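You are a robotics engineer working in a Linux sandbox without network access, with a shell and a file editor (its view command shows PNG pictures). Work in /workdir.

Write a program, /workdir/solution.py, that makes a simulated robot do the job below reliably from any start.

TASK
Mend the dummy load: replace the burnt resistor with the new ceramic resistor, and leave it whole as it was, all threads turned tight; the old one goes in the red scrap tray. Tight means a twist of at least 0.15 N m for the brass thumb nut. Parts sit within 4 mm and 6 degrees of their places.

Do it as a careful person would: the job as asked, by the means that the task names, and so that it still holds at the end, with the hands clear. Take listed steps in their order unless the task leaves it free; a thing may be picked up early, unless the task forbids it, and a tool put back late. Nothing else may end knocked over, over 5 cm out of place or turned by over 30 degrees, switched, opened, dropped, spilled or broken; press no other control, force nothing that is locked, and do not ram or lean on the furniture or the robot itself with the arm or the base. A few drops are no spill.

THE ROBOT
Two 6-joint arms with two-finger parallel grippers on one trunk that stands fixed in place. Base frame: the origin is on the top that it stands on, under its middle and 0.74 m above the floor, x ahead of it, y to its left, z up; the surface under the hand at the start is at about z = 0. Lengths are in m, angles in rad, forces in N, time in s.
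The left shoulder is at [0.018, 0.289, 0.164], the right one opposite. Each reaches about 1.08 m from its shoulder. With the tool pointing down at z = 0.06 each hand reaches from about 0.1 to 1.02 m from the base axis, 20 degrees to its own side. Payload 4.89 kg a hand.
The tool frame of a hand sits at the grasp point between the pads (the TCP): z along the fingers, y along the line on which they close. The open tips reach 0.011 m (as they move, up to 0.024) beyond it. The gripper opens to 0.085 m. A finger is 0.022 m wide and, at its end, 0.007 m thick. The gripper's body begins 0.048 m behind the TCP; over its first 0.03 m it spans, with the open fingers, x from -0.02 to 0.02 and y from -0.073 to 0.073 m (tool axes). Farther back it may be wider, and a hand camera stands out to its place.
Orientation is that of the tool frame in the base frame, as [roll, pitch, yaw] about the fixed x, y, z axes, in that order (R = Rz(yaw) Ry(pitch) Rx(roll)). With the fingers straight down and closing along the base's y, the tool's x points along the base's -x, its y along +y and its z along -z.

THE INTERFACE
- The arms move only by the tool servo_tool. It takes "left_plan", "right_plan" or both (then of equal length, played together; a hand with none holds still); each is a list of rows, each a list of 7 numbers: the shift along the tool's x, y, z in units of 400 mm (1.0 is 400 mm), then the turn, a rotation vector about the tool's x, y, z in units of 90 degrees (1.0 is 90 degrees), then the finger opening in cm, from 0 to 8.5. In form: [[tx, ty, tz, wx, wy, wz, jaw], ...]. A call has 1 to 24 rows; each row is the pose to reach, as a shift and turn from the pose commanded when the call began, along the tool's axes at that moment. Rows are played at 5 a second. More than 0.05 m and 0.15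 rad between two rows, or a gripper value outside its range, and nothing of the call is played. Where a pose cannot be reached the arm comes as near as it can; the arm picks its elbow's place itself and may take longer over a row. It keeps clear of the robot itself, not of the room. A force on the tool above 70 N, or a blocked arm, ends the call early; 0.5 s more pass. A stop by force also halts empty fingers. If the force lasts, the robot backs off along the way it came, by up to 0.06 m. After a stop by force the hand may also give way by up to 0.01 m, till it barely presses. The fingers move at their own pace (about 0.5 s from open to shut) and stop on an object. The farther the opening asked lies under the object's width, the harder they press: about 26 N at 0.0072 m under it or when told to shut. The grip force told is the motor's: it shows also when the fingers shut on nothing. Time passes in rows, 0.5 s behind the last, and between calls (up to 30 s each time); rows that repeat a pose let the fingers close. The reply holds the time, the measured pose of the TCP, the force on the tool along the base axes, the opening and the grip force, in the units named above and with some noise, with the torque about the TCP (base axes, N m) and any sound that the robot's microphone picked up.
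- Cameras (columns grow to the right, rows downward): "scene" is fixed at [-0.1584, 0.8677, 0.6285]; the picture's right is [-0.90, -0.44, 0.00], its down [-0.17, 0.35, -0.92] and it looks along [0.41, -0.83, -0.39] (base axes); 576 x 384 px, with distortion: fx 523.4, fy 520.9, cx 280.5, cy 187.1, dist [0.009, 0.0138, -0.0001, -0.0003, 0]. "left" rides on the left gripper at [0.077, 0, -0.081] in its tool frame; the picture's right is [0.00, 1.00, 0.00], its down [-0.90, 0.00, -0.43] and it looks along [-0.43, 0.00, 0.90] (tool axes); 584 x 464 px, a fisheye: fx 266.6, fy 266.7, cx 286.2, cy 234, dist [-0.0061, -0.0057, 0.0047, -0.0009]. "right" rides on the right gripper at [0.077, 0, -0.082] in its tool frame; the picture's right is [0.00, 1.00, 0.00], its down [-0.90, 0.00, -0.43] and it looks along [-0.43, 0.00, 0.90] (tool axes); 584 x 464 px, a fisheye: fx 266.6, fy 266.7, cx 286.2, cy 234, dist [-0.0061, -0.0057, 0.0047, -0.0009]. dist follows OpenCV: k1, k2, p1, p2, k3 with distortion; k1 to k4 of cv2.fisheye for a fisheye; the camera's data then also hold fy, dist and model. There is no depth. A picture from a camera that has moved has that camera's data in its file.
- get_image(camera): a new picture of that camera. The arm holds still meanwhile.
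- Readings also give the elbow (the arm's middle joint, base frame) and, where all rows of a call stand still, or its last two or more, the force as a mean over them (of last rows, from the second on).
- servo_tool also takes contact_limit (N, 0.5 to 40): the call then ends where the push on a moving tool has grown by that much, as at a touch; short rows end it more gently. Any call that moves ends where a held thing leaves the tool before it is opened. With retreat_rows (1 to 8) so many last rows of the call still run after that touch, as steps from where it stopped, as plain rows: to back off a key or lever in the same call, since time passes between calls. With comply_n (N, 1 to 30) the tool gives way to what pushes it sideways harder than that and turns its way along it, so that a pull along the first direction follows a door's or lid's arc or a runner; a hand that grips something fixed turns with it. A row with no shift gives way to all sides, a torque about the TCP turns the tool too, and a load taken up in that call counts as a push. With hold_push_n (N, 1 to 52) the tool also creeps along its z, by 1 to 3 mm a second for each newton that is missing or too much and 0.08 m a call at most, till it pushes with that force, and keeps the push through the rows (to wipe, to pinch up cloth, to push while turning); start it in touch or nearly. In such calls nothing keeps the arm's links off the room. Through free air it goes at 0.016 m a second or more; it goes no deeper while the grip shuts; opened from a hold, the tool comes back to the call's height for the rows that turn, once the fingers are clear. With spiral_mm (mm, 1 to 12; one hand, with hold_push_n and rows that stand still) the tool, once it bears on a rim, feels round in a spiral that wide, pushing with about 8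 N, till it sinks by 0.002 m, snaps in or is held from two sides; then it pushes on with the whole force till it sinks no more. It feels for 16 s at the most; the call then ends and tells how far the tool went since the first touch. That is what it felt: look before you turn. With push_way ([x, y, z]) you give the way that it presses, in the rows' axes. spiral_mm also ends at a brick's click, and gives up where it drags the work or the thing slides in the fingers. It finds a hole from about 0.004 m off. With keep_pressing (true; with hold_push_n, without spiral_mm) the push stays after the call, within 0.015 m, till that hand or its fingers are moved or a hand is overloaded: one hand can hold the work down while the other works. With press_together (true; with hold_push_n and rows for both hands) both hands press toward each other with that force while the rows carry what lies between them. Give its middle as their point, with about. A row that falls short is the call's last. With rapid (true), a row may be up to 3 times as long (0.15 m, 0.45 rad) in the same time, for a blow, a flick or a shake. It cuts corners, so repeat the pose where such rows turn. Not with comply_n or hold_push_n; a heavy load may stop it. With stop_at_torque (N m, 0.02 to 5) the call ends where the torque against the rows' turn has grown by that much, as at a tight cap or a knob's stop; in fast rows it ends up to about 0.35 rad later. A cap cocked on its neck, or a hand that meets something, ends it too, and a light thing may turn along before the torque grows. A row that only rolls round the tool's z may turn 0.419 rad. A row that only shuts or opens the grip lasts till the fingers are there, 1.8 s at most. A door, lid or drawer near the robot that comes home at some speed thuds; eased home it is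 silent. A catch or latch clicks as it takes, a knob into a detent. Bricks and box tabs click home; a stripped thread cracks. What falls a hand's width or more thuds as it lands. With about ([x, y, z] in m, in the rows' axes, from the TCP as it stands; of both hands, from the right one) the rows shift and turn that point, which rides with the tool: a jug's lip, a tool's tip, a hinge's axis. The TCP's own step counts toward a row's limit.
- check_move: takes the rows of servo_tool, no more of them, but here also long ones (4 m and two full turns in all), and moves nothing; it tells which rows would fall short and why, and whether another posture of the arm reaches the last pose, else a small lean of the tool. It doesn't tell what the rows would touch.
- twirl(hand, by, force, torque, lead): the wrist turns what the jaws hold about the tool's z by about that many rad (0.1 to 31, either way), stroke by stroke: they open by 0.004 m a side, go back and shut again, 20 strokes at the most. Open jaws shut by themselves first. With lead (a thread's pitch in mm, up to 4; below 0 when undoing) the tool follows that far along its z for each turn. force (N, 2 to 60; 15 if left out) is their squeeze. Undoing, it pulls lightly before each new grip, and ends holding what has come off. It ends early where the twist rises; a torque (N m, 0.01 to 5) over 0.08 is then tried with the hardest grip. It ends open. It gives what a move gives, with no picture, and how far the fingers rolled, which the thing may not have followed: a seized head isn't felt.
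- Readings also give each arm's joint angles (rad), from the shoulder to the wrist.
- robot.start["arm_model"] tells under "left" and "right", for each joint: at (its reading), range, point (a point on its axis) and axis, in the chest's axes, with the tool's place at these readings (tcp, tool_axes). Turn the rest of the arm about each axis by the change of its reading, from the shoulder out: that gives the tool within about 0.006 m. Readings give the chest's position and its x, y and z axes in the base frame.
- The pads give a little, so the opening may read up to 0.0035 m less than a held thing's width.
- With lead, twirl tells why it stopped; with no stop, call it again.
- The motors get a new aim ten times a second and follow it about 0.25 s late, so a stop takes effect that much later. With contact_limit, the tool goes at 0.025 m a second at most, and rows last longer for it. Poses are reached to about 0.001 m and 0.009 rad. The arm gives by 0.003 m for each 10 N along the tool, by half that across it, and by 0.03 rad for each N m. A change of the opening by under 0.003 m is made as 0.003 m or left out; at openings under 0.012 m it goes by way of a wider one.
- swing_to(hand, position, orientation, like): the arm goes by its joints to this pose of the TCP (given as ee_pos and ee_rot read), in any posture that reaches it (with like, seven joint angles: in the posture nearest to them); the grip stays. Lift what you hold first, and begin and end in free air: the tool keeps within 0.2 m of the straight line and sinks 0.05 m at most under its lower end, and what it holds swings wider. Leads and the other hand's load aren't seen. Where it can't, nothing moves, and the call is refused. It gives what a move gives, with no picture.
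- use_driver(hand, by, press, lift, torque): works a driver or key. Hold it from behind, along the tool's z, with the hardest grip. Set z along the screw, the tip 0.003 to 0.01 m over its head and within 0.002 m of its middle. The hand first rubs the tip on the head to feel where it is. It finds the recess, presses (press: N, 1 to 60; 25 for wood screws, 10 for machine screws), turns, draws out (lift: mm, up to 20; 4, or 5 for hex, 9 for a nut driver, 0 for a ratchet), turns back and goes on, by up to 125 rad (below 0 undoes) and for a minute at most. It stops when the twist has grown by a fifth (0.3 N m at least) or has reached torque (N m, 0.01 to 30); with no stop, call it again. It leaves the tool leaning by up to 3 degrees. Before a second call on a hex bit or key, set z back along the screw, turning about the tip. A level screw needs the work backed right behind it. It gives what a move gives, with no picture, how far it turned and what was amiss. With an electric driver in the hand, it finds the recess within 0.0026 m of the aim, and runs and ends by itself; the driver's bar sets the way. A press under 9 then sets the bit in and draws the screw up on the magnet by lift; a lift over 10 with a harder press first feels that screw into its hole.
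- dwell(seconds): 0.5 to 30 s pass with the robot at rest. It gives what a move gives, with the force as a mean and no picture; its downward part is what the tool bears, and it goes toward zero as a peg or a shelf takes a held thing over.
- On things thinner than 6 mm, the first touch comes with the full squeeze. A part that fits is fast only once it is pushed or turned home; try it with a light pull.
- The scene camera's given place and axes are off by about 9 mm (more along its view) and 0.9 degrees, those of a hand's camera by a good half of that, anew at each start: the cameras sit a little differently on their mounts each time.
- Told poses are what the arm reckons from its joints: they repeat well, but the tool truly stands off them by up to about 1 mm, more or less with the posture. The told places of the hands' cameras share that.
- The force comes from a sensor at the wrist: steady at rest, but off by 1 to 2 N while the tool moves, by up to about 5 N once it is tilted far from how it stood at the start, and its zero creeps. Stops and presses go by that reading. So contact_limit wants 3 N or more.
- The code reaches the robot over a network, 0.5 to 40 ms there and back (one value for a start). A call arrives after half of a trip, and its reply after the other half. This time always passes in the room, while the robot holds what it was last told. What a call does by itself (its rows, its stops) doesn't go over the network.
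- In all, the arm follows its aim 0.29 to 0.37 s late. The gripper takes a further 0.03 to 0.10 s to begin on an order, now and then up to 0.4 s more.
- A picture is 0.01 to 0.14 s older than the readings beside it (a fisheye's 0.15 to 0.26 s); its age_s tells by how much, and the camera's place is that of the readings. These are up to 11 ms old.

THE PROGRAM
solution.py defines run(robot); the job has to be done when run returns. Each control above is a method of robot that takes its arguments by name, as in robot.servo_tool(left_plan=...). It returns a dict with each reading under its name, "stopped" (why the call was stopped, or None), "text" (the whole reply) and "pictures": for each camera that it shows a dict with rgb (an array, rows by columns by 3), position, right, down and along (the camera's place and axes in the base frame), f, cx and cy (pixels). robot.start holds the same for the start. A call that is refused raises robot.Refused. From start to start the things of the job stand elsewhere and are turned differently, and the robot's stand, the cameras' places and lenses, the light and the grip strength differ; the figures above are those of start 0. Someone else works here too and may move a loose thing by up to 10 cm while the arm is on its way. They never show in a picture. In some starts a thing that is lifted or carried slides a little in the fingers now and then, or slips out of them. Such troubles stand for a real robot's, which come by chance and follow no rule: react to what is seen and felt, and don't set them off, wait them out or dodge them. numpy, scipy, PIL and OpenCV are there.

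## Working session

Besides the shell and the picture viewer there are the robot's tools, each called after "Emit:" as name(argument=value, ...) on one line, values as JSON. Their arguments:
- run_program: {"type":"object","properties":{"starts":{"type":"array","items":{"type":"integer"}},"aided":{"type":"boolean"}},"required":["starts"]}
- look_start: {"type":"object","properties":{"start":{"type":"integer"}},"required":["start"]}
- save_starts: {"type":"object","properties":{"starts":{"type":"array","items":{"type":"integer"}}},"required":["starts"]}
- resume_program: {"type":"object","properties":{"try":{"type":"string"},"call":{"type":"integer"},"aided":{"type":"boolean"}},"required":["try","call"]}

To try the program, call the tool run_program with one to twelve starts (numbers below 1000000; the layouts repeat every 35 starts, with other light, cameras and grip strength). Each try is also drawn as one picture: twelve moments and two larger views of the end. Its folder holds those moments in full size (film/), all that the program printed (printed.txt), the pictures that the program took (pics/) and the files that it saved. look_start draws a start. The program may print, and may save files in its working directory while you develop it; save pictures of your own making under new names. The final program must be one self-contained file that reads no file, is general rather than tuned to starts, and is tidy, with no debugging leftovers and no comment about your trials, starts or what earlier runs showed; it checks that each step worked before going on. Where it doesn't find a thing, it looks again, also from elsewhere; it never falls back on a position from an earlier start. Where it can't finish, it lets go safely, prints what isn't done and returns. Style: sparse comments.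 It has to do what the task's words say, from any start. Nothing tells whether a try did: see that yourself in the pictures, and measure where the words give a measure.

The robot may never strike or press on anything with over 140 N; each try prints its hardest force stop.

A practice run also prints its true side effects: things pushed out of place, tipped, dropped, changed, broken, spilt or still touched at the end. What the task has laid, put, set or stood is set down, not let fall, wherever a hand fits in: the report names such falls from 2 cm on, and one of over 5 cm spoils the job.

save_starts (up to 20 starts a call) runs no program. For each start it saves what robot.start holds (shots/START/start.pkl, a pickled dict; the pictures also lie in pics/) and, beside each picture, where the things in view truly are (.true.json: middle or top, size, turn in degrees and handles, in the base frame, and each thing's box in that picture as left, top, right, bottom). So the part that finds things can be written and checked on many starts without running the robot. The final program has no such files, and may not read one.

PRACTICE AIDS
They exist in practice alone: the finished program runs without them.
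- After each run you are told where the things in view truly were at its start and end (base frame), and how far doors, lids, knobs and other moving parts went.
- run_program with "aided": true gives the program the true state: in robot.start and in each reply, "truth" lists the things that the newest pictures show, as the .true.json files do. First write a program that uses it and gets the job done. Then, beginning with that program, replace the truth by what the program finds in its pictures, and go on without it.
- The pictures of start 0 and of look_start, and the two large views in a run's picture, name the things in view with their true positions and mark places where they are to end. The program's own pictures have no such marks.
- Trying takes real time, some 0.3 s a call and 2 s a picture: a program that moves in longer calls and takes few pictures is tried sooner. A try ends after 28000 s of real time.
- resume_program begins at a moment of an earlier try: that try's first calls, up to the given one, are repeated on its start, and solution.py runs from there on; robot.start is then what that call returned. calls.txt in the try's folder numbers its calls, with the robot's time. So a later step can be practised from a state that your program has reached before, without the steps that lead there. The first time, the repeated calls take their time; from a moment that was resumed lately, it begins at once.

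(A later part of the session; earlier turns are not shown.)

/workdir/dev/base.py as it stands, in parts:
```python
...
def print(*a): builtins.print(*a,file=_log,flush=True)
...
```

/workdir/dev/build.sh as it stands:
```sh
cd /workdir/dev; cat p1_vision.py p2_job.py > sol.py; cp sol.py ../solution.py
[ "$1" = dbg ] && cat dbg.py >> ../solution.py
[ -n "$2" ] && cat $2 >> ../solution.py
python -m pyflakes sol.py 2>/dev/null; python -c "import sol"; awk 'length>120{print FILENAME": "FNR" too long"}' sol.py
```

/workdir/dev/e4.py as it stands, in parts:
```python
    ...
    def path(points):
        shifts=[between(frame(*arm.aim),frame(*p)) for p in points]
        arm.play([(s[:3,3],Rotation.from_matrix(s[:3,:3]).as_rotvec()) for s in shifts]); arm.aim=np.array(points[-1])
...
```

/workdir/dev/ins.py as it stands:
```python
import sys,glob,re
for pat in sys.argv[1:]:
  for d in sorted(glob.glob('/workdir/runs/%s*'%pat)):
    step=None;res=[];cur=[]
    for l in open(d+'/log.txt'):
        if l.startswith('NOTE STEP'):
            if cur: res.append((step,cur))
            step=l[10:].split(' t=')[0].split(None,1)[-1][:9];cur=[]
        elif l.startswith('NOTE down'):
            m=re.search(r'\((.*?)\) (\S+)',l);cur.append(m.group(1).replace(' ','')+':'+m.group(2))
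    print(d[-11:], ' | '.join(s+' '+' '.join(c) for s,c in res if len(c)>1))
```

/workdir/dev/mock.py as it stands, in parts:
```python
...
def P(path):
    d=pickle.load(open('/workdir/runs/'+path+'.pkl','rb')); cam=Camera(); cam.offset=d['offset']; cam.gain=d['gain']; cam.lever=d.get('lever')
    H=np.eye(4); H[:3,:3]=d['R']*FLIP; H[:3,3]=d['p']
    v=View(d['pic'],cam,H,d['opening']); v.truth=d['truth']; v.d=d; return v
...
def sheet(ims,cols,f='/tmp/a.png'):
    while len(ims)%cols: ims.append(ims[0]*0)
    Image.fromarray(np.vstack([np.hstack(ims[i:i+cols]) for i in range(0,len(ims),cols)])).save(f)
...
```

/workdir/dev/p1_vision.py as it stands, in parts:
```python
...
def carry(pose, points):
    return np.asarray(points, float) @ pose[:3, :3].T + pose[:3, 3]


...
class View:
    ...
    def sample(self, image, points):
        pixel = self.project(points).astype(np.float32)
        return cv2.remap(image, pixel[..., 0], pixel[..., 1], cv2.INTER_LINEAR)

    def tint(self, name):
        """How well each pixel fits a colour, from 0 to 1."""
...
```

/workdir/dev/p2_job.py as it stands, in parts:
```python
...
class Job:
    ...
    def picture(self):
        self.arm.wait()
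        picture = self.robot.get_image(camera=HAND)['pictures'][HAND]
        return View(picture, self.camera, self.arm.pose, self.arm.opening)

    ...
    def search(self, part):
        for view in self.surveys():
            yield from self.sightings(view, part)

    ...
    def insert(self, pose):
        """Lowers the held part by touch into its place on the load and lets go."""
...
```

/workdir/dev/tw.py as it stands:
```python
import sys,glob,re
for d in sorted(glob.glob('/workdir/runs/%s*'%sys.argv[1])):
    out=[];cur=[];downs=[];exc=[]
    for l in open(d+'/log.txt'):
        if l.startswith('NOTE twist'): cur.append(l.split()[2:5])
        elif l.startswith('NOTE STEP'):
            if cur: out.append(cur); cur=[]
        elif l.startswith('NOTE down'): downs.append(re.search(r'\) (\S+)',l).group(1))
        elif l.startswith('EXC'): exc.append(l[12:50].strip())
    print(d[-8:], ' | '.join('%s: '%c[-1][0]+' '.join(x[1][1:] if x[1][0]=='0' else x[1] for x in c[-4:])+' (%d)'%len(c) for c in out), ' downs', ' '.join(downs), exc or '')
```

```bash
cd /workdir && sh dev/build.sh dbg && cat dev/mock.py | head -50; grep -H "located burnt" runs/028*/log.txt runs/027*/log.txt| sed 's/  */ /g; s/log.txt:NOTE located burnt resistor//' | cut -c1-110
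```

```text
sol.py: 1123 too long
import sol, pickle, time, warnings; warnings.simplefilter('ignore')
from sol import *
np.set_printoptions(linewidth=200,suppress=True,precision=2)
def mm(p): n=numbers(p); return np.r_[n[:3]*1000,np.degrees(n[3:])].round(1)
PARTS={p.name:p for p in (*NUTS,HOOD,BAR,RESISTOR,BURNT,TRAY,SINK,SOCKET)}
class R: start=pickle.load(open('/workdir/shots/0/start.pkl','rb'))
def P(path):
    d=pickle.load(open('/workdir/runs/'+path+'.pkl','rb')); cam=Camera(); cam.offset=d['offset']; cam.gain=d['gain']; cam.lever=d.get('lever')
    H=np.eye(4); H[:3,:3]=d['R']*FLIP; H[:3,3]=d['p']
    v=View(d['pic'],cam,H,d['opening']); v.truth=d['truth']; v.d=d; return v
def J(path):
    v=P(path); d=v.d; j=Job(R); j.camera=v.camera; j.load=j.bench=d['load']; j.board=j.load[2,3]
    j.fitted={PARTS[n] for n in d['fitted']}; j.lying={PARTS[n]:p for n,p in d['lying'].items()}
    j.reaches=lambda g: True; j.surveys=lambda: iter([v]); j.view=v
    return j
from PIL import Image
def sheet(ims,cols,f='/tmp/a.png'):
    while len(ims)%cols: ims.append(ims[0]*0)
    Image.fromarray(np.vstack([np.hstack(ims[i:i+cols]) for i in range(0,len(ims),cols)])).save(f)
def overlay(v,part,poses,half,size=240,mask=True):
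    c=part.centre(poses[0])[:3,3]; px=v.project(c); z=size/(2*half/np.linalg.norm(v.eye-c)*266)
    M=np.array([[z,0,size/2-z*px[0]],[0,z,size/2-z*px[1]]]); rgb=np.clip(v.rgb*1.1,0,255)
    if mask: rgb[...,2]=np.maximum(rgb[...,2],255*v.tint(part.tint))
    im=cv2.warpAffine(rgb.astype(np.uint8),M,(size,size),flags=cv2.INTER_LINEAR)
    for pose,col in zip(poses,((255,255,0),(255,0,0),(0,255,0))):
        cp=part.centre(pose); eye=carry(np.linalg.inv(cp),v.eye); e=part.shape
        f=np.einsum('nkj,nj->nk',e[:,3:5],eye-e[:,0])>0
        for a in v.project(carry(cp,e[f[:,0]!=f[:,1],0])): cv2.circle(im,tuple(np.round((M@np.r_[a,1])*16).astype(int)),24,col,-1,cv2.LINE_AA,4)
    return im
runs/028_start25/ 0.49 t=396 call=276 pic=34 [ 187.3 42.6 7.9 -180. 0. 92.4]
runs/028_start3/ 0.37 t=429 call=318 pic=44 [204. 41.7 26.9 0. 0. 91.4]
runs/028_start3/ -0.03 t=440 call=334 pic=48 [281.4 121.7 51.9 -88.7 -90. 0. ]
runs/028_start3/ 0.16 t=472 call=406 pic=55 [280.7 108.9 50.9 -90.2 -90. 0. ]
runs/028_start3/ 0.30 t=538 call=485 pic=65 [280.8 -72.2 23.9 0. 0. 0.2]
runs/028_start3/ 0.06 t=549 call=501 pic=69 [283. 113.7 58.2 0. 0. 90. ]
runs/028_start3/ 0.18 t=581 call=573 pic=76 [282.1 92. 51. 90.9 -90. 0. ]
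runs/028_start3/ 0.06 t=601 call=593 pic=81 [281. -55.4 17.9 -90. 0. -0.1]
runs/028_start3/ 0.42 t=669 call=662 pic=94 [249.4 -74.3 24. 0. 0. 10.5]
runs/028_start3/ 0.44 t=717 call=702 pic=100 [ 296.3 -71.9 6.8 180. 0. -179.7]
runs/028_start9/ 0.27 t=394 call=273 pic=33 [257.3 128.5 7.3 180. 0. 95.3]
runs/028_start9/ -0.05 t=404 call=289 pic=37 [339.4 178.8 19.6 89.4 -90. 0. ]
runs/028_start9/ 0.01 t=438 call=372 pic=43 [ 295.7 477.1 12.8 -180. 0. -90.4]
runs/028_start9/ 0.24 t=515 call=451 pic=57 [ 331.4 28.4 7. -180. 0. 180. ]
runs/028_start9/ -0.06 t=526 call=467 pic=61 [346.6 176.4 27. 90. 0. -4.3]
runs/028_start9/ 0.10 t=556 call=539 pic=68 [332.1 192.2 50.7 89.8 90. 0. ]
runs/027_start14/ 0.36 t=380 call=272 pic=34 [330.2 42.2 60.6 0. 0. 89.9]
runs/027_start14/ 0.46 t=428 call=315 pic=41 [330.2 -71.4 25.2 0. 0. -90.4]
runs/027_start14/ 0.45 t=470 call=367 pic=52 [ 379.4 -110.5 25.7 0. 0. 90.4]
runs/027_start34/ 0.38 t=391 call=282 pic=33 [334.9 33.1 25. 0. 0. 33.4]
runs/027_start34/ 0.36 t=449 call=344 pic=45 [ 335.2 33.2 7.9 -180. 0. -145.2]
runs/027_start34/ 0.33 t=508 call=407 pic=57 [369.6 29.3 8.4 180. 0. 148.5]
runs/027_start34/ 0.19 t=518 call=423 pic=61 [376.7 209.1 50.2 -90.3 -90. 0. ]
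runs/027_start34/ -0.13 t=537 call=443 pic=66 [390.6 218.9 14.5 91.7 -90. 0. ]
runs/027_start34/ 0.32 t=592 call=502 pic=80 [369.6 29.5 8.3 180. 0. -31. ]
runs/027_start34/ 0.12 t=602 call=518 pic=84 [378.2 209.4 49.6 -90. 90. 0. ]
runs/027_start34/ -0.10 t=621 call=538 pic=89 [390.1 235.8 11.8 -89.2 -90. 0. ]
runs/027_start34/ 0.33 t=674 call=597 pic=103 [369.7 29.2 25.6 0. 0. 148.9]
runs/027_start34/ 0.09 t=684 call=613 pic=107 [381.2 209.6 49.2 -90. -90. 0. ]
runs/027_start34/ -0.09 t=704 call=633 pic=112 [390.4 219. 11.8 88.6 90. 0. ]
runs/027_start34/ 0.35 t=759 call=692 pic=126 [369.6 29.1 25.7 0. 0. 148.9]
runs/027_start34/ 0.44 t=801 call=729 pic=132 [ 420.9 28.6 9.5 -180. 0. -179.7]
```

Emit:
run_program(starts=[47,48,49,50,51,52,53,54,55,56,57,58])

```text
start 47: the program ran to its end; ended at 874 s after 677 calls; force stops 0; side effects: none; picture: runs/031_start47/film.png
truly, at the start (base frame, m): ceramic resistor middle [0.445, -0.018, 0.019], turned 8.0 degrees; grey vented hood middle [0.33, 0.08, 0.057], turned -90.0 degrees; brass thumb nut middle [0.33, 0.144, 0.079], turned -90.0 degrees; brass thumb nut middle [0.33, 0.016, 0.079], turned -90.0 degrees; red scrap tray top [0.255, -0.135, 0.014], turned -90.0 degrees; dummy load leaflet middle [0.586, 0.109, 0.133], turned -93.0 degrees; finned heat sink middle [0.33, 0.071, 0.049], turned -90.0 degrees; green job board middle [0.32, 0.08, 0.012], turned -90.0 degrees; red scrap tray middle [0.255, -0.135, 0.022], turned -90.0 degrees
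truly, at the end (base frame, m): ceramic resistor middle [0.33, 0.041, 0.051], turned -90.0 degrees; grey vented hood middle [0.329, 0.079, 0.057], turned -90.0 degrees; brass thumb nut middle [0.329, 0.143, 0.079], turned -101.0 degrees; brass thumb nut middle [0.33, 0.015, 0.079], turned -88.0 degrees; burnt resistor middle [0.255, -0.136, 0.023], turned -180.0 degrees; red scrap tray top [0.255, -0.135, 0.014], turned -90.0 degrees; finned heat sink middle [0.329, 0.07, 0.049], turned -90.0 degrees; green job board middle [0.32, 0.08, 0.012], turned -90.0 degrees; dummy load leaflet middle [0.586, 0.109, 0.133], turned -93.0 degrees; red scrap tray middle [0.255, -0.135, 0.022], turned -90.0 degrees
The dummy load is mended.

start 48: the program ran to its end; ended at 842 s after 628 calls; force stops 0; side effects: none; picture: runs/031_start48/film.png
truly, at the start (base frame, m): ceramic resistor middle [0.384, -0.103, 0.019], turned 131.0 degrees; grey vented hood middle [0.28, 0.08, 0.057], turned -90.0 degrees; brass thumb nut middle [0.28, 0.144, 0.079], turned -90.0 degrees; brass thumb nut middle [0.28, 0.016, 0.079], turned -90.0 degrees; red scrap tray top [0.205, -0.135, 0.014], turned -90.0 degrees; dummy load leaflet middle [0.533, 0.091, 0.133], turned -92.0 degrees; finned heat sink middle [0.28, 0.071, 0.049], turned -90.0 degrees; red scrap tray middle [0.205, -0.135, 0.022], turned -90.0 degrees; green job board middle [0.27, 0.08, 0.012], turned -90.0 degrees
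truly, at the end (base frame, m): ceramic resistor middle [0.279, 0.042, 0.051], turned -90.0 degrees; grey vented hood middle [0.279, 0.079, 0.057], turned -90.0 degrees; brass thumb nut middle [0.279, 0.144, 0.079], turned -114.0 degrees; brass thumb nut middle [0.279, 0.016, 0.079], turned -108.0 degrees; burnt resistor middle [0.206, -0.135, 0.023], turned 180.0 degrees; red scrap tray top [0.205, -0.135, 0.014], turned -90.0 degrees; finned heat sink middle [0.279, 0.071, 0.049], turned -90.0 degrees; green job board middle [0.27, 0.08, 0.012], turned -90.0 degrees; dummy load leaflet middle [0.533, 0.091, 0.133], turned -92.0 degrees; red scrap tray middle [0.205, -0.135, 0.022], turned -90.0 degrees
The dummy load is mended.

start 49: the program ran to its end; ended at 979 s after 753 calls; force stops 0; side effects: none; picture: runs/031_start49/film.png
truly, at the start (base frame, m): ceramic resistor middle [0.414, 0.134, 0.019], turned 68.0 degrees; grey vented hood middle [0.33, 0.08, 0.057], turned -90.0 degrees; brass thumb nut middle [0.33, 0.144, 0.079], turned -90.0 degrees; brass thumb nut middle [0.33, 0.016, 0.079], turned -90.0 degrees; red scrap tray top [0.255, -0.135, 0.014], turned -90.0 degrees; dummy load leaflet middle [0.581, -0.001, 0.133], turned -92.0 degrees; duster middle [0.302, 0.551, 0.018], its own corners [[0.232, 0.526, 0.001], [0.18, 0.578, 0.007], [0.45, 0.556, 0.001], [0.328, 0.436, 0.001]], 28% lying open; finned heat sink middle [0.33, 0.071, 0.049], turned -90.0 degrees; red scrap tray middle [0.255, -0.135, 0.022], turned -90.0 degrees
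truly, at the end (base frame, m): ceramic resistor middle [0.327, 0.043, 0.051], turned -91.0 degrees; grey vented hood middle [0.328, 0.081, 0.057], turned -91.0 degrees; brass thumb nut middle [0.329, 0.145, 0.079], turned -118.0 degrees; brass thumb nut middle [0.327, 0.017, 0.079], turned -89.0 degrees; burnt resistor middle [0.255, -0.135, 0.023], turned 180.0 degrees; red scrap tray top [0.255, -0.135, 0.014], turned -90.0 degrees; finned heat sink middle [0.327, 0.072, 0.049], turned -91.0 degrees; green job board middle [0.32, 0.08, 0.012], turned -90.0 degrees; dummy load leaflet middle [0.581, -0.001, 0.133], turned -92.0 degrees; red scrap tray middle [0.255, -0.135, 0.022], turned -90.0 degrees
Setback: stopped in row 4 (right hand): the held thing left the tool; the commanded pose is now the measured one.
The dummy load is mended.

start 50: the program ran to its end; ended at 77 s after 73 calls; force stops 0; side effects: none; picture: runs/031_start50/film.png
truly, at the start (base frame, m): ceramic resistor middle [0.421, -0.019, 0.019], turned -133.0 degrees; grey vented hood middle [0.33, 0.03, 0.057], turned -90.0 degrees; brass thumb nut middle [0.33, 0.094, 0.079], turned -90.0 degrees; brass thumb nut middle [0.33, -0.034, 0.079], turned -90.0 degrees; red scrap tray top [0.255, -0.185, 0.014], turned -90.0 degrees; dummy load leaflet middle [0.586, 0.009, 0.133], turned -93.0 degrees; finned heat sink middle [0.33, 0.021, 0.049], turned -90.0 degrees; red scrap tray middle [0.255, -0.185, 0.022], turned -90.0 degrees; green job board middle [0.32, 0.03, 0.012], turned -90.0 degrees; duster middle [0.302, 0.501, 0.018], its own corners [[0.232, 0.476, 0.001], [0.18, 0.528, 0.007], [0.45, 0.506, 0.001], [0.328, 0.386, 0.001]], 28% lying open
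truly, at the end (base frame, m): ceramic resistor middle [0.421, -0.019, 0.019], turned -133.0 degrees; grey vented hood middle [0.33, 0.03, 0.057], turned -90.0 degrees; brass thumb nut middle [0.33, 0.094, 0.079], turned -90.0 degrees; brass thumb nut middle [0.33, -0.034, 0.079], turned -90.0 degrees; red scrap tray top [0.255, -0.185, 0.014], turned -90.0 degrees; finned heat sink middle [0.33, 0.021, 0.049], turned -90.0 degrees; green job board middle [0.32, 0.03, 0.012], turned -90.0 degrees; dummy load leaflet middle [0.586, 0.009, 0.133], turned -93.0 degrees; red scrap tray middle [0.255, -0.185, 0.022], turned -90.0 degrees
Setback: there is no room for the right thumb nut.
Setback: there is no room for the right thumb nut.
Setback: there is no room for the right thumb nut.
Setback: there is no room for the right thumb nut.
Setback: there is no room for the right thumb nut.
Setback: there is no room for the right thumb nut.
Setback: there is no room for the right thumb nut.
Not done: taking the right thumb nut off, taking the left thumb nut off, taking the hood off, taking the clamp bar off, finding the burnt resistor, scrapping the burnt resistor, fitting the new resistor, fitting the clamp bar, fitting the hood, putting the right thumb nut on, putting the left thumb nut on, tightening the right thumb nut, tightening the left thumb nut, checking the result.

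start 51: the program ran to its end; ended at 942 s after 745 calls; force stops 0; side effects: none; picture: runs/031_start51/film.png
truly, at the start (base frame, m): ceramic resistor middle [0.405, -0.015, 0.019], turned 72.0 degrees; grey vented hood middle [0.28, 0.08, 0.057], turned -90.0 degrees; brass thumb nut middle [0.28, 0.144, 0.079], turned -90.0 degrees; brass thumb nut middle [0.28, 0.016, 0.079], turned -90.0 degrees; red scrap tray top [0.205, -0.135, 0.014], turned -90.0 degrees; dummy load leaflet middle [0.535, 0.08, 0.133], turned -90.0 degrees; finned heat sink middle [0.28, 0.071, 0.049], turned -90.0 degrees; green job board middle [0.27, 0.08, 0.012], turned -90.0 degrees
truly, at the end (base frame, m): ceramic resistor middle [0.279, 0.042, 0.051], turned -90.0 degrees; grey vented hood middle [0.278, 0.081, 0.057], turned -90.0 degrees; brass thumb nut middle [0.279, 0.144, 0.079], turned -113.0 degrees; brass thumb nut middle [0.278, 0.016, 0.079], turned -111.0 degrees; burnt resistor middle [0.207, -0.134, 0.023], turned -180.0 degrees; red scrap tray top [0.206, -0.135, 0.014], turned -90.0 degrees; finned heat sink middle [0.278, 0.071, 0.049], turned -90.0 degrees; green job board middle [0.271, 0.08, 0.012], turned -90.0 degrees; dummy load leaflet middle [0.535, 0.08, 0.133], turned -90.0 degrees; red scrap tray middle [0.206, -0.135, 0.022], turned -90.0 degrees
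The dummy load is mended.

start 52: the program ran to its end; ended at 864 s after 660 calls; force stops 0; side effects: none; picture: runs/031_start52/film.png
truly, at the start (base frame, m): ceramic resistor middle [0.349, 0.143, 0.019], turned 64.0 degrees; grey vented hood middle [0.33, 0.03, 0.057], turned -90.0 degrees; brass thumb nut middle [0.33, 0.094, 0.079], turned -90.0 degrees; brass thumb nut middle [0.33, -0.034, 0.079], turned -90.0 degrees; red scrap tray top [0.255, -0.185, 0.014], turned -90.0 degrees; dummy load leaflet middle [0.596, 0.018, 0.133], turned -89.0 degrees; red scrap tray middle [0.255, -0.185, 0.022], turned -90.0 degrees; finned heat sink middle [0.33, 0.021, 0.049], turned -90.0 degrees; green job board middle [0.32, 0.03, 0.012], turned -90.0 degrees
truly, at the end (base frame, m): ceramic resistor middle [0.329, -0.008, 0.051], turned -91.0 degrees; grey vented hood middle [0.33, 0.03, 0.057], turned -90.0 degrees; brass thumb nut middle [0.329, 0.094, 0.079], turned -100.0 degrees; brass thumb nut middle [0.329, -0.034, 0.079], turned -91.0 degrees; burnt resistor middle [0.255, -0.184, 0.023], turned -180.0 degrees; red scrap tray top [0.255, -0.184, 0.014], turned -90.0 degrees; finned heat sink middle [0.329, 0.021, 0.049], turned -90.0 degrees; green job board middle [0.32, 0.031, 0.012], turned -90.0 degrees; dummy load leaflet middle [0.596, 0.018, 0.133], turned -89.0 degrees; red scrap tray middle [0.255, -0.184, 0.022], turned -90.0 degrees
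The dummy load is mended.

start 53: the program ran to its end; ended at 876 s after 669 calls; force stops 0; side effects: none; picture: runs/031_start53/film.png
truly, at the start (base frame, m): ceramic resistor middle [0.386, 0.089, 0.019], turned 46.0 degrees; grey vented hood middle [0.28, 0.08, 0.057], turned -90.0 degrees; brass thumb nut middle [0.28, 0.144, 0.079], turned -90.0 degrees; brass thumb nut middle [0.28, 0.016, 0.079], turned -90.0 degrees; red scrap tray top [0.205, -0.135, 0.014], turned -90.0 degrees; dummy load leaflet middle [0.539, 0.097, 0.133], turned -89.0 degrees; finned heat sink middle [0.28, 0.071, 0.049], turned -90.0 degrees; green job board middle [0.27, 0.08, 0.012], turned -90.0 degrees; duster middle [0.252, 0.551, 0.018], its own corners [[0.182, 0.526, 0.001], [0.13, 0.578, 0.007], [0.4, 0.556, 0.001], [0.278, 0.436, 0.001]], 28% lying open
truly, at the end (base frame, m): ceramic resistor middle [0.28, 0.043, 0.051], turned -90.0 degrees; grey vented hood middle [0.28, 0.081, 0.057], turned -90.0 degrees; brass thumb nut middle [0.28, 0.144, 0.079], turned -105.0 degrees; brass thumb nut middle [0.279, 0.016, 0.079], turned -115.0 degrees; burnt resistor middle [0.206, -0.134, 0.023], turned -180.0 degrees; red scrap tray top [0.205, -0.134, 0.014], turned -90.0 degrees; finned heat sink middle [0.279, 0.071, 0.049], turned -90.0 degrees; green job board middle [0.27, 0.081, 0.012], turned -90.0 degrees; dummy load leaflet middle [0.539, 0.097, 0.133], turned -89.0 degrees; red scrap tray middle [0.205, -0.134, 0.022], turned -90.0 degrees
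Setback: stopped in row 4 (right hand): the held thing left the tool; the commanded pose is now the measured one.
The dummy load is mended.

start 54: the program ran to its end; ended at 904 s after 659 calls; force stops 0; side effects: none; picture: runs/031_start54/film.png
truly, at the start (base frame, m): ceramic resistor middle [0.409, -0.121, 0.019], turned 144.0 degrees; grey vented hood middle [0.33, 0.08, 0.057], turned -90.0 degrees; brass thumb nut middle [0.33, 0.144, 0.079], turned -90.0 degrees; brass thumb nut middle [0.33, 0.016, 0.079], turned -90.0 degrees; red scrap tray top [0.255, -0.135, 0.014], turned -90.0 degrees; dummy load leaflet middle [0.582, 0.081, 0.133], turned -89.0 degrees; finned heat sink middle [0.33, 0.071, 0.049], turned -90.0 degrees
truly, at the end (base frame, m): ceramic resistor middle [0.328, 0.042, 0.051], turned -90.0 degrees; grey vented hood middle [0.327, 0.079, 0.057], turned -90.0 degrees; brass thumb nut middle [0.329, 0.144, 0.079], turned -101.0 degrees; brass thumb nut middle [0.328, 0.016, 0.079], turned -87.0 degrees; burnt resistor middle [0.255, -0.134, 0.023], turned -180.0 degrees; red scrap tray top [0.255, -0.135, 0.014], turned -90.0 degrees; finned heat sink middle [0.328, 0.071, 0.049], turned -90.0 degrees; dummy load leaflet middle [0.582, 0.081, 0.133], turned -89.0 degrees; green job board middle [0.32, 0.08, 0.012], turned -90.0 degrees; red scrap tray middle [0.255, -0.135, 0.022], turned -90.0 degrees
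Setback: the new resistor was not between the fingers.
The dummy load is mended.

start 55: the program ran to its end; ended at 898 s after 651 calls; force stops 0; side effects: none; picture: runs/031_start55/film.png
truly, at the start (base frame, m): ceramic resistor middle [0.429, -0.174, 0.019], turned 153.0 degrees; grey vented hood middle [0.33, 0.03, 0.057], turned -90.0 degrees; brass thumb nut middle [0.33, 0.094, 0.079], turned -90.0 degrees; brass thumb nut middle [0.33, -0.034, 0.079], turned -90.0 degrees; red scrap tray top [0.255, -0.185, 0.014], turned -90.0 degrees; dummy load leaflet middle [0.574, 0.061, 0.133], turned -91.0 degrees; finned heat sink middle [0.33, 0.021, 0.049], turned -90.0 degrees; red scrap tray middle [0.255, -0.185, 0.022], turned -90.0 degrees; green job board middle [0.32, 0.03, 0.012], turned -90.0 degrees
truly, at the end (base frame, m): ceramic resistor middle [0.33, -0.008, 0.051], turned -90.0 degrees; grey vented hood middle [0.33, 0.03, 0.057], turned -90.0 degrees; brass thumb nut middle [0.33, 0.094, 0.079], turned -107.0 degrees; brass thumb nut middle [0.329, -0.034, 0.079], turned -112.0 degrees; burnt resistor middle [0.256, -0.184, 0.023], turned -180.0 degrees; red scrap tray top [0.255, -0.185, 0.014], turned -90.0 degrees; finned heat sink middle [0.329, 0.021, 0.049], turned -90.0 degrees; dummy load leaflet middle [0.574, 0.061, 0.133], turned -91.0 degrees; green job board middle [0.32, 0.03, 0.012], turned -90.0 degrees; red scrap tray middle [0.255, -0.185, 0.022], turned -90.0 degrees
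The dummy load is mended.

start 56: the program ran to its end; ended at 923 s after 700 calls; force stops 0; side effects: none; picture: runs/031_start56/film.png
truly, at the start (base frame, m): ceramic resistor middle [0.409, -0.02, 0.019], turned -161.0 degrees; grey vented hood middle [0.33, -0.02, 0.057], turned -90.0 degrees; brass thumb nut middle [0.33, 0.044, 0.079], turned -90.0 degrees; brass thumb nut middle [0.33, -0.084, 0.079], turned -90.0 degrees; red scrap tray top [0.255, -0.235, 0.014], turned -90.0 degrees; dummy load leaflet middle [0.593, -0.021, 0.133], turned -89.0 degrees; finned heat sink middle [0.33, -0.029, 0.049], turned -90.0 degrees; green job board middle [0.32, -0.02, 0.012], turned -90.0 degrees; red scrap tray middle [0.255, -0.235, 0.022], turned -90.0 degrees
truly, at the end (base frame, m): ceramic resistor middle [0.33, -0.057, 0.051], turned -91.0 degrees; grey vented hood middle [0.33, -0.02, 0.057], turned -90.0 degrees; brass thumb nut middle [0.331, 0.044, 0.079], turned -95.0 degrees; brass thumb nut middle [0.329, -0.084, 0.079], turned -115.0 degrees; burnt resistor middle [0.255, -0.234, 0.023], turned -180.0 degrees; red scrap tray top [0.256, -0.235, 0.014], turned -90.0 degrees; finned heat sink middle [0.329, -0.029, 0.049], turned -91.0 degrees; green job board middle [0.32, -0.02, 0.012], turned -90.0 degrees; dummy load leaflet middle [0.593, -0.021, 0.133], turned -89.0 degrees; red scrap tray middle [0.256, -0.235, 0.022], turned -90.0 degrees
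Setback: the fingers met something at the hood.
The dummy load is mended.

start 57: the program ran to its end; ended at 897 s after 667 calls; force stops 0; side effects: none; picture: runs/031_start57/film.png
truly, at the start (base frame, m): ceramic resistor middle [0.389, 0.038, 0.019], turned -63.0 degrees; grey vented hood middle [0.28, 0.08, 0.057], turned -90.0 degrees; brass thumb nut middle [0.28, 0.144, 0.079], turned -90.0 degrees; brass thumb nut middle [0.28, 0.016, 0.079], turned -90.0 degrees; red scrap tray top [0.205, -0.135, 0.014], turned -90.0 degrees; dummy load leaflet middle [0.529, 0.06, 0.133], turned -89.0 degrees; finned heat sink middle [0.28, 0.071, 0.049], turned -90.0 degrees; red scrap tray middle [0.205, -0.135, 0.022], turned -90.0 degrees; green job board middle [0.27, 0.08, 0.012], turned -90.0 degrees
truly, at the end (base frame, m): ceramic resistor middle [0.279, 0.042, 0.051], turned -90.0 degrees; grey vented hood middle [0.278, 0.079, 0.057], turned -90.0 degrees; brass thumb nut middle [0.279, 0.144, 0.079], turned -102.0 degrees; brass thumb nut middle [0.279, 0.016, 0.079], turned -99.0 degrees; burnt resistor middle [0.206, -0.136, 0.023], turned -180.0 degrees; red scrap tray top [0.205, -0.135, 0.014], turned -90.0 degrees; finned heat sink middle [0.279, 0.071, 0.049], turned -90.0 degrees; dummy load leaflet middle [0.529, 0.06, 0.133], turned -89.0 degrees; green job board middle [0.27, 0.08, 0.012], turned -90.0 degrees; red scrap tray middle [0.205, -0.135, 0.022], turned -90.0 degrees
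The dummy load is mended.

start 58: the program ran to its end; ended at 948 s after 721 calls; force stops 0; side effects: none; picture: runs/031_start58/film.png
truly, at the start (base frame, m): ceramic resistor middle [0.417, -0.076, 0.019], turned 144.0 degrees; grey vented hood middle [0.33, 0.03, 0.057], turned -90.0 degrees; brass thumb nut middle [0.33, 0.094, 0.079], turned -90.0 degrees; brass thumb nut middle [0.33, -0.034, 0.079], turned -90.0 degrees; red scrap tray top [0.255, -0.185, 0.014], turned -90.0 degrees; dummy load leaflet middle [0.589, -0.065, 0.133], turned -88.0 degrees; finned heat sink middle [0.329, 0.021, 0.049], turned -90.0 degrees; green job board middle [0.32, 0.03, 0.012], turned -90.0 degrees
truly, at the end (base frame, m): ceramic resistor middle [0.329, -0.009, 0.051], turned -90.0 degrees; grey vented hood middle [0.328, 0.029, 0.057], turned -90.0 degrees; brass thumb nut middle [0.329, 0.093, 0.079], turned -98.0 degrees; brass thumb nut middle [0.328, -0.035, 0.079], turned -116.0 degrees; burnt resistor middle [0.254, -0.185, 0.023], turned -180.0 degrees; red scrap tray top [0.255, -0.185, 0.014], turned -90.0 degrees; finned heat sink middle [0.328, 0.02, 0.049], turned -90.0 degrees; green job board middle [0.32, 0.03, 0.012], turned -90.0 degrees; dummy load leaflet middle [0.589, -0.065, 0.133], turned -88.0 degrees; red scrap tray middle [0.255, -0.185, 0.022], turned -90.0 degrees
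Setback: stopped in row 1 (right hand): the held thing left the tool; the commanded pose is now the measured one.
The dummy load is mended.
```

```bash
cd /workdir/dev && cat > /tmp/q.py <<'EOF'
import sys; sys.path.insert(0,'/workdir/dev')
from mock import *
v=P('031_start50/p008'); v0=P('031_start50/p001'); w=P('031_start49/p008')
print(v0.camera.gain, v.camera.gain, w.camera.gain)
def m(v): return (np.dstack([v.tint('board')]*3)*255).astype(np.uint8)
sheet([v.picture['rgb'], m(v), w.picture['rgb'], m(w)],2)
for u in (v0,v,w):
    pts=carry(v.d['load'], np.array([[0.15,0.0,0],[-0.15,-0.05,0],[0,0.1,0],[0,-0.1,0],[0.2,0.25,-0.01],[0.4,0,-0.01]]))
    rgb=u.sample(cv2.GaussianBlur(u.picture['rgb'].astype(np.float32),(0,0),2),pts[None])[0]
    print(rgb.round(), np.log(rgb[:,::2]/rgb[:,1:2]).T)
EOF
python /tmp/q.py; python tw.py 031 | cut -c1-200
```

```text
[1. 1. 1.] [1. 1. 1.] [0.95 0.96 1.05]
[[ 66.  82.  58.]
 [ 60.  75.  53.]
 [ 72.  86.  63.]
 [ 43.  53.  37.]
 [  0.   0.   0.]
 [142. 101.  40.]] [[-0.22 -0.23 -0.18 -0.22   nan  0.34]
 [-0.34 -0.35 -0.32 -0.37   nan -0.93]]
[[ 73.  91.  64.]
 [ 64.  80.  57.]
 [ 79.  94.  68.]
 [ 48.  59.  41.]
 [123. 127. 100.]
 [159. 113.  46.]] [[-0.22 -0.22 -0.18 -0.21 -0.03  0.34]
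 [-0.34 -0.35 -0.32 -0.38 -0.24 -0.9 ]]
[[ 97. 113.  82.]
 [ 58.  87.  66.]
 [ 89. 123.  97.]
 [ 41.  61.  46.]
 [  0.   0.   0.]
 [ 73.  85.  68.]] [[-0.15 -0.4  -0.32 -0.4    nan -0.15]
 [-0.31 -0.27 -0.23 -0.29   nan -0.22]]
_start47 -0.12: .157 .177 .257 .377 (7) | -0.08: .167 .207 .267 (3)  downs -0.1 0.6 -0.1 -0.1 0.5 
_start48 -0.09: .190 .270 .340 (3) | -0.13: .097 .167 .227 .327 (7)  downs -0.1 -0.1 -0.2 -0.3 -0.1 
_start49 -0.12: .133 .173 .233 .283 (7) | -0.16: .113 -0.007 .287 .397 (13)  downs -0.4 -2.1 -0.4 9.1 8.5 0.3 -0.2 ['stopped in row 4 (right hand): the hel']
_start50   downs  ['there is no room for the right thumb n', 'there is no room for the right thumb n', 'there is no room for the right thumb n', 'there is no room for the right thumb n', 'there is no 
_start51 -0.09: .090 .160 .210 .260 (4) | -0.13: .120 .160 .220 .290 (5)  downs -0.2 23.5 24.5 23.9 -2.9 0.5 -0.2 -0.2 
_start52 -0.24: .093 -0.017 .280 .360 (7) | -0.17: .140 .190 .280 .370 (7)  downs -0.3 26.0 25.2 26.0 -0.8 -0.2 -0.8 0.6 
_start53 -0.11: .140 .170 .230 .360 (5) | -0.10: .093 .153 .213 .293 (6)  downs 0.0 -0.3 0.2 -0.1 0.2 ['stopped in row 4 (right hand): the hel']
_start54 -0.11: .103 .143 .213 .243 (6) | -0.08: .120 .170 .250 .320 (4)  downs 3.8 -0.1 -0.9 -0.4 0.2 0.2 ['the new resistor was not between the f']
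_start55 -0.10: .087 .107 .237 .337 (10) | -0.10: .180 .240 .240 .350 (4)  downs -0.2 -1.3 0.0 9.1 8.6 9.7 -0.1 -0.4 
_start56 -0.13: .010 .030 .270 .380 (6) | -0.08: .103 .153 .193 .303 (8)  downs -0.1 -0.4 -0.3 -0.2 8.0 -0.4 ['the fingers met something at the hood']
_start57 -0.07: .233 .283 (2) | -0.10: .103 .133 .193 .273 (6)  downs 0.0 26.5 -0.8 -0.3 0.4 0.2 
_start58 -0.08: .150 .250 .320 (3) | -0.06: .137 .247 .327 (3)  downs 0.1 -2.7 0.2 9.3 3.2 0.3 ['stopped in row 1 (right hand): the hel']
```

View /tmp/a.png

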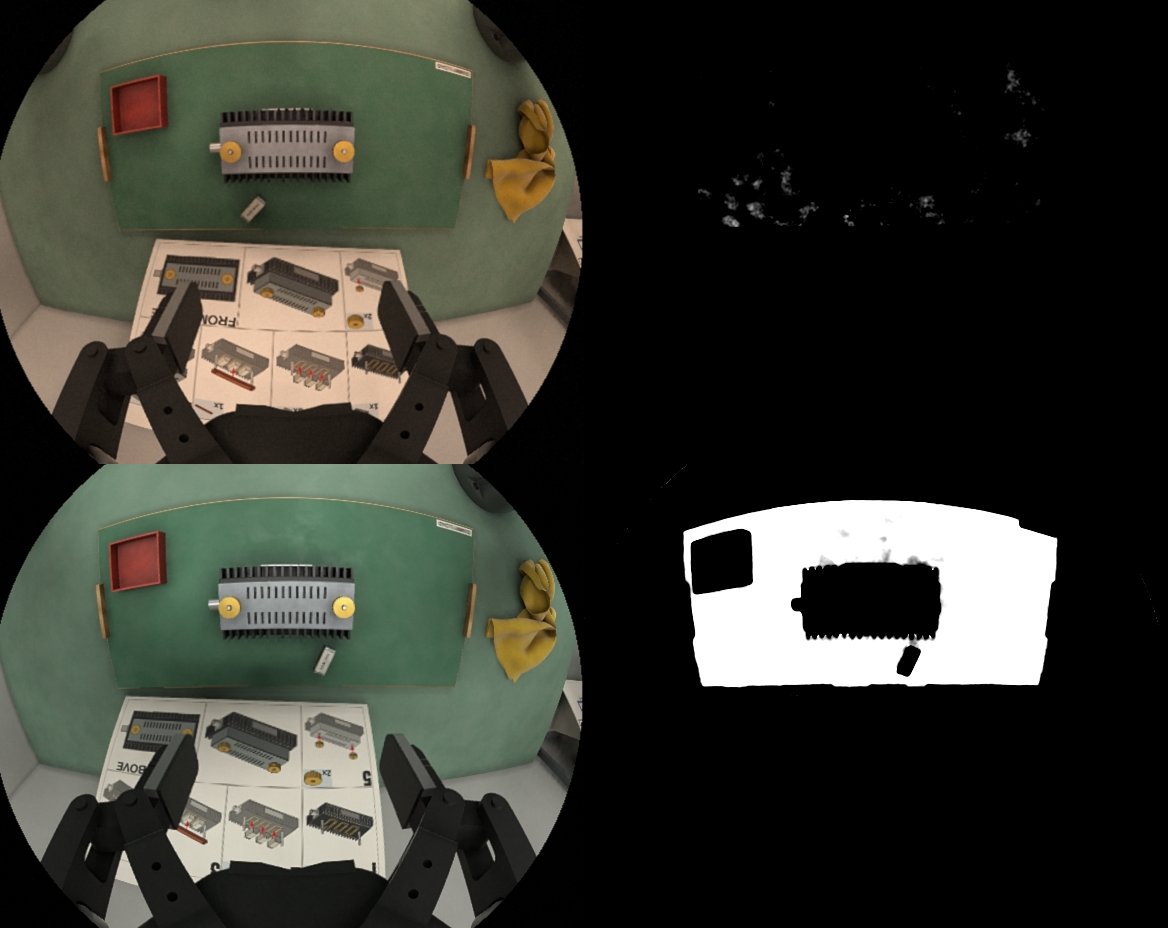

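```bash
cd /workdir && python dev/ins.py 031 | cut -c1-200; for s in 51 52; do awk '/STEP put_on clamp|STEP  ?put_on clamp/{f=1} f' runs/031_start$s/log.txt | grep -E "^NOTE|fit 2[0-9][0-9] " | head -24 | grep -E "NOTE (posture|held|down|seated)|fit" | awk '!/fit/ || n++<2' | sed 's/  */ /g' | cut -c1-150; done
```

```text
031_start47 
031_start48 
031_start49 right thu 0,0:9.1 0,0:8.5 1,0:0.3
031_start50 
031_start51 clamp bar 0,0:23.5 0,0:24.5 1,0:23.9 -1,0:-2.9
031_start52 clamp bar 0,0:26.0 0,0:25.2 1,0:26.0 -1,0:-0.8
031_start53 
031_start54 new resis 0,0:3.8 0,0:-0.1
031_start55 right thu 0,0:9.1 0,0:8.6 1,0:9.7 -1,0:-0.1
031_start56 left thum 0,0:8.0 0,0:-0.4
031_start57 clamp bar 0,0:26.5 0,0:-0.8
031_start58 right thu 0,0:9.3 0,0:3.2
NOTE posture t=524 call=414 pic=55 [368.8 79.9 18.3 0. 0. 90.1]
NOTE held 0.85 t=538 call=424 pic=56 [ -0.6 0.4 -19.5 -0. 0. 0.1]
NOTE down (0, 0) 23.5 F [-0.5 -0.9 0.2] t=544 call=428 pic=56 
NOTE held 0.92 t=545 call=430 pic=57 [ -0.6 0.4 -19.2 -0. 0. 0.2]
NOTE down (0, 0) 24.5 F [-0.2 -0.5 0.3] t=550 call=433 pic=57 
NOTE held 0.94 t=551 call=435 pic=58 [ -0.6 0.4 -19.1 0. 0. 0.1]
NOTE down (1, 0) 23.9 F [-0.4 -1. -1.2] t=560 call=442 pic=58 
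NOTE held 0.93 t=561 call=444 pic=59 [ -0.6 0.4 -19.2 0. 0. 0.2]
NOTE down (-1, 0) -2.9 F [ 0.4 -1. 1.3] t=576 call=452 pic=59 
NOTE seated 0.94 t=580 call=458 pic=60 [ 0.6 0.1 0. 0. 0. -0.2]
 fit 240 [279.9 264.4 39.4 -0. 0. 150.4] -> [279.8 264.3 38.9 -0.3 0. 150.3] 1.0 
 fit 240 [279.9 264.4 39.4 0. -0. -29.6] -> [279.8 264.3 38.9 0.3 -0. -29.7] 1.0 
NOTE posture t=596 call=482 pic=66 [280. 264.2 39.3 0. 0. 150.3]
NOTE held 0.81 t=611 call=492 pic=67 [-0.2 0.3 0.4 -0. 0. 0.3]
NOTE down (-1, 0) 0.5 F [ 0.5 -0.4 1.3] t=620 call=495 pic=67 
NOTE seated 0.67 t=624 call=501 pic=68 [ 0.4 0.4 -0.5 -0.2 0.1 -0.1]
NOTE posture t=638 call=525 pic=74 [176.9 15.6 23.3 0. 0. 31.1]
NOTE held 0.93 t=653 call=536 pic=75 [ -0.1 0.2 -12.4 -0. 0. -0. ]
NOTE posture t=434 call=317 pic=43 [426.7 30. 19.5 0. 0. 90.2]
NOTE held 0.94 t=448 call=327 pic=44 [ -0.3 0.6 -18.4 0. 0. 0.1]
NOTE down (0, 0) 26.0 F [-0.2 -0.5 0.2] t=455 call=333 pic=44 
NOTE held 0.91 t=456 call=335 pic=45 [ -0.3 0.6 -18.6 0. 0. 0.2]
NOTE down (0, 0) 25.2 F [-0.3 -0.1 -0.2] t=460 call=338 pic=45 
NOTE held 0.90 t=461 call=340 pic=46 [ -0.3 0.6 -18.4 0. 0. 0.1]
NOTE down (1, 0) 26.0 F [ 0. -0.1 0.5] t=466 call=343 pic=46 
NOTE held 0.90 t=467 call=345 pic=47 [ -0.3 0.6 -17.7 0. 0. 0.2]
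NOTE down (-1, 0) -0.8 F [0.6 0. 0.9] t=477 call=350 pic=47 
NOTE seated 0.91 t=482 call=356 pic=48 [ 0.2 -0.2 0. 0. 0. 0.1]
 fit 240 [329.9 222.5 40.2 0. 0. 30.5] -> [329.6 222.2 40.7 -0. -0.2 30.4] 1.0 
 fit 240 [ 329.9 222.5 40.2 0. 0. -149.5] -> [ 329.6 222.2 40.7 0. 0.2 -149.6] 1.0 
NOTE posture t=498 call=380 pic=54 [329.6 222.1 40.5 0. 0. 30.4]
NOTE held 0.89 t=515 call=391 pic=55 [ 0.2 0.7 -0.2 0. 0. 0.1]
NOTE down (-1, 0) -0.2 F [ 0.6 -0.2 -0.3] t=525 call=395 pic=55 
NOTE seated 0.68 t=529 call=401 pic=56 [-0.1 -0.4 -0.2 -0.2 0.2 -0.1]
NOTE posture t=542 call=425 pic=62 [226.7 -33.6 24.5 0. 0. 148. ]
NOTE held 1.00 t=557 call=435 pic=63 [ -0.2 0.7 -12.1 0. 0. 0. ]
```

Emit:
save_starts(starts=[1001,1002,1003,1004,1005,1006,1007,1008,1009,1010,1011,1012,1013,1014,1015,1016,1017,1018,1019,1020])

```text
shots/1001: start.pkl, pics/000_scene.true.json, pics/000_right.true.json, pics/000_left.true.json
shots/1002: start.pkl, pics/000_scene.true.json, pics/000_right.true.json, pics/000_left.true.json
shots/1003: start.pkl, pics/000_scene.true.json, pics/000_right.true.json, pics/000_left.true.json
shots/1004: start.pkl, pics/000_scene.true.json, pics/000_right.true.json, pics/000_left.true.json
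shots/1005: start.pkl, pics/000_scene.true.json, pics/000_right.true.json, pics/000_left.true.json
shots/1006: start.pkl, pics/000_scene.true.json, pics/000_right.true.json, pics/000_left.true.json
shots/1007: start.pkl, pics/000_scene.true.json, pics/000_right.true.json, pics/000_left.true.json
shots/1008: start.pkl, pics/000_scene.true.json, pics/000_right.true.json, pics/000_left.true.json
shots/1009: start.pkl, pics/000_scene.true.json, pics/000_right.true.json, pics/000_left.true.json
shots/1010: start.pkl, pics/000_scene.true.json, pics/000_right.true.json, pics/000_left.true.json
shots/1011: start.pkl, pics/000_scene.true.json, pics/000_right.true.json, pics/000_left.true.json
shots/1012: start.pkl, pics/000_scene.true.json, pics/000_right.true.json, pics/000_left.true.json
shots/1013: start.pkl, pics/000_scene.true.json, pics/000_right.true.json, pics/000_left.true.json
shots/1014: start.pkl, pics/000_scene.true.json, pics/000_right.true.json, pics/000_left.true.json
shots/1015: start.pkl, pics/000_scene.true.json, pics/000_right.true.json, pics/000_left.true.json
shots/1016: start.pkl, pics/000_scene.true.json, pics/000_right.true.json, pics/000_left.true.json
shots/1017: start.pkl, pics/000_scene.true.json, pics/000_right.true.json, pics/000_left.true.json
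shots/1018: start.pkl, pics/000_scene.true.json, pics/000_right.true.json, pics/000_left.true.json
shots/1019: start.pkl, pics/000_scene.true.json, pics/000_right.true.json, pics/000_left.true.json
shots/1020: start.pkl, pics/000_scene.true.json, pics/000_right.true.json, pics/000_left.true.json
```

```bash
cd /workdir && cat > dev/ins2.py <<'EOF'
import sys,glob,re,pickle
import numpy as np
for pat in sys.argv[1:]:
  for d in sorted(glob.glob('/workdir/runs/%s*'%pat)):
    step=None;res=[];cur=[];held=None;hy=None
    for l in open(d+'/log.txt'):
        if l.startswith('NOTE STEP'):
            if cur: res.append((step,held,hy,cur))
            step=l[10:].split(' t=')[0].split(None,1)[-1][:1];cur=[];held=None
        elif l.startswith('NOTE held') and held is None: held=l.split('[')[1].split()[:2]
        elif l.startswith('  . ') and 'servo_tool' in l:
            m=re.findall(r'\[([^\[\]]*)\] F',l)
            if m: yaw=round(np.degrees(float(m[0].split(',')[2]))+180)
        elif l.startswith('NOTE down'):
            m=re.search(r'\((.*?)\) (\S+)',l);cur.append(m.group(1).replace(' ',''));hy=(yaw+180)%360-180
    print(d[-2:], ' | '.join('%s%s x%s y%s %s'%(s,'+' if y>0 else '-',h[0],h[1],'' if len(c)==1 and c[0]=='0,0' else '%d:%s'%(len(c),c[-1])) for s,h,y,c in res))
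EOF
python dev/ins2.py 030 031
```

```text
35 n- x0.2 y0.  | c+ x-0.1 y-0.1  | h+ x-0.5 y-0.1  | r+ x0.5 y0.  | l+ x0.3 y-0.1 
36 n- x-0.6 y0.  | c+ x0.2 y-0.2  | h+ x-0.2 y-0.2  | r+ x-0.8 y-0.3  | l+ x-0.4 y-0.3 
37 n- x0.1 y-0.  | c+ x-0.4 y0.5  | h+ x-0.5 y0.5  | r+ x-0.6 y0.5 4:-1,0 | l+ x0.1 y0.5 4:-1,0
38 n+ x0.2 y0.  | c+ x-0.1 y-0.5  | h+ x0.2 y-0.5  | r+ x0. y-0.5  | l+ x0.3 y-0.6 
39 n- x0.1 y-0.  | c+ x0.2 y-0.4  | h+ x0.6 y-0.5  | r+ x0.1 y-0.7 3:1,0 | l+ x-0.3 y-0.6 3:1,0
40 n- x0.3 y0.  | c+ x-0.1 y0.  | h+ x0.5 y-0.  | r+ x0.3 y-0.2  | l+ x0.6 y-0. 
41 n+ x-0.4 y0.  | c+ x-0.3 y-0.3  | h+ x-0.2 y-0.4  | r+ x-0.2 y-0.5  | l+ x-0.2 y-0.4 
42 n+ x0.2 y-0. 4:-1,0 | c+ x0.2 y0.5  | h+ x0.1 y0.5  | r+ x0.5 y0.5 4:-1,0 | l+ x-0.2 y0.5 2:0,0
43 n+ x0.1 y-0.  | c+ x-0.1 y-0.  | h+ x0.8 y0.1  | r+ x-0.1 y-0.  | l+ x-0.3 y-0.2 
44 n+ x0.2 y0.  | c+ x-0.2 y0.6  | h- x0.5 y0.6  | r+ x-0. y0.4  | l+ x-0.3 y0.4 
45 n+ x-0.6 y0.  | c+ x-0.3 y-0.1  | h+ x-0.2 y-0.1  | r+ x0. y-0.2  | l+ x0.1 y-0.1 
46 n+ x0.2 y0.  | c+ x-0.4 y0.1  | h+ x0.5 y0.1  | r+ x0.1 y0. 2:0,0 | l+ x0. y-0. 
47 n+ x-0. y0.  | c+ x-0.3 y-0.1  | h+ x0.2 y-0.2  | r+ x0.3 y-0.1  | l+ x-0.1 y-0. 
48 n+ x0.1 y0.  | c+ x-0.5 y-0.5  | h+ x0.4 y-0.5  | r+ x-0. y-0.5  | l+ x-0.1 y-0.4 
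49 n+ x0.3 y0.  | c+ x-0.2 y-0.4  | h+ x-0.2 y-0.5  | r+ x-0.5 y-0.6 3:1,0 | l+ x-0.4 y-0.5 1:1,0
50 
51 n+ x0.2 y0.  | c+ x-0.6 y0.4 4:-1,0 | h+ x-0.2 y0.3 1:-1,0 | r+ x-0.1 y0.2 1:-1,0 | l+ x-0.4 y0.3 1:-1,0
52 n- x-0.1 y0.  | c+ x-0.3 y0.6 4:-1,0 | h+ x0.2 y0.7 1:-1,0 | r+ x-0.2 y0.7 1:-1,0 | l+ x-0.5 y0.7 1:-1,0
53 n- x-0.4 y0.  | c+ x-0.1 y0.1  | h+ x-0.2 y0.1  | r+ x0.3 y0.1  | l+ x-0.2 y0.1 
54 n+ x0.5 y0. 2:0,0 | c+ x-0.5 y-0.1  | h+ x-0.1 y-0.1  | r+ x0.1 y-0.4  | l+ x0. y-0.3 
55 n+ x-0. y0.  | c+ x-0.3 y0.4  | h+ x-0.5 y0.5  | r+ x-0.5 y0.4 4:-1,0 | l+ x-0. y0.4 1:-1,0
56 n+ x0. y0.  | c+ x-0.1 y0.3  | h+ x0.2 y0.3  | r+ x-0.6 y0.4  | l+ x-0.2 y0.4 2:0,0
57 n+ x0.4 y-0.  | c+ x0.4 y-0.2 2:0,0 | h+ x0.2 y-0.3  | r+ x0.5 y-0.4  | l+ x0.1 y-0.3 
58 n+ x0.2 y0.  | c+ x0.2 y-0.4  | h+ x0.6 y-0.5  | r+ x-0.1 y-0.6 2:0,0 | l+ x-0.3 y-0.6 
```

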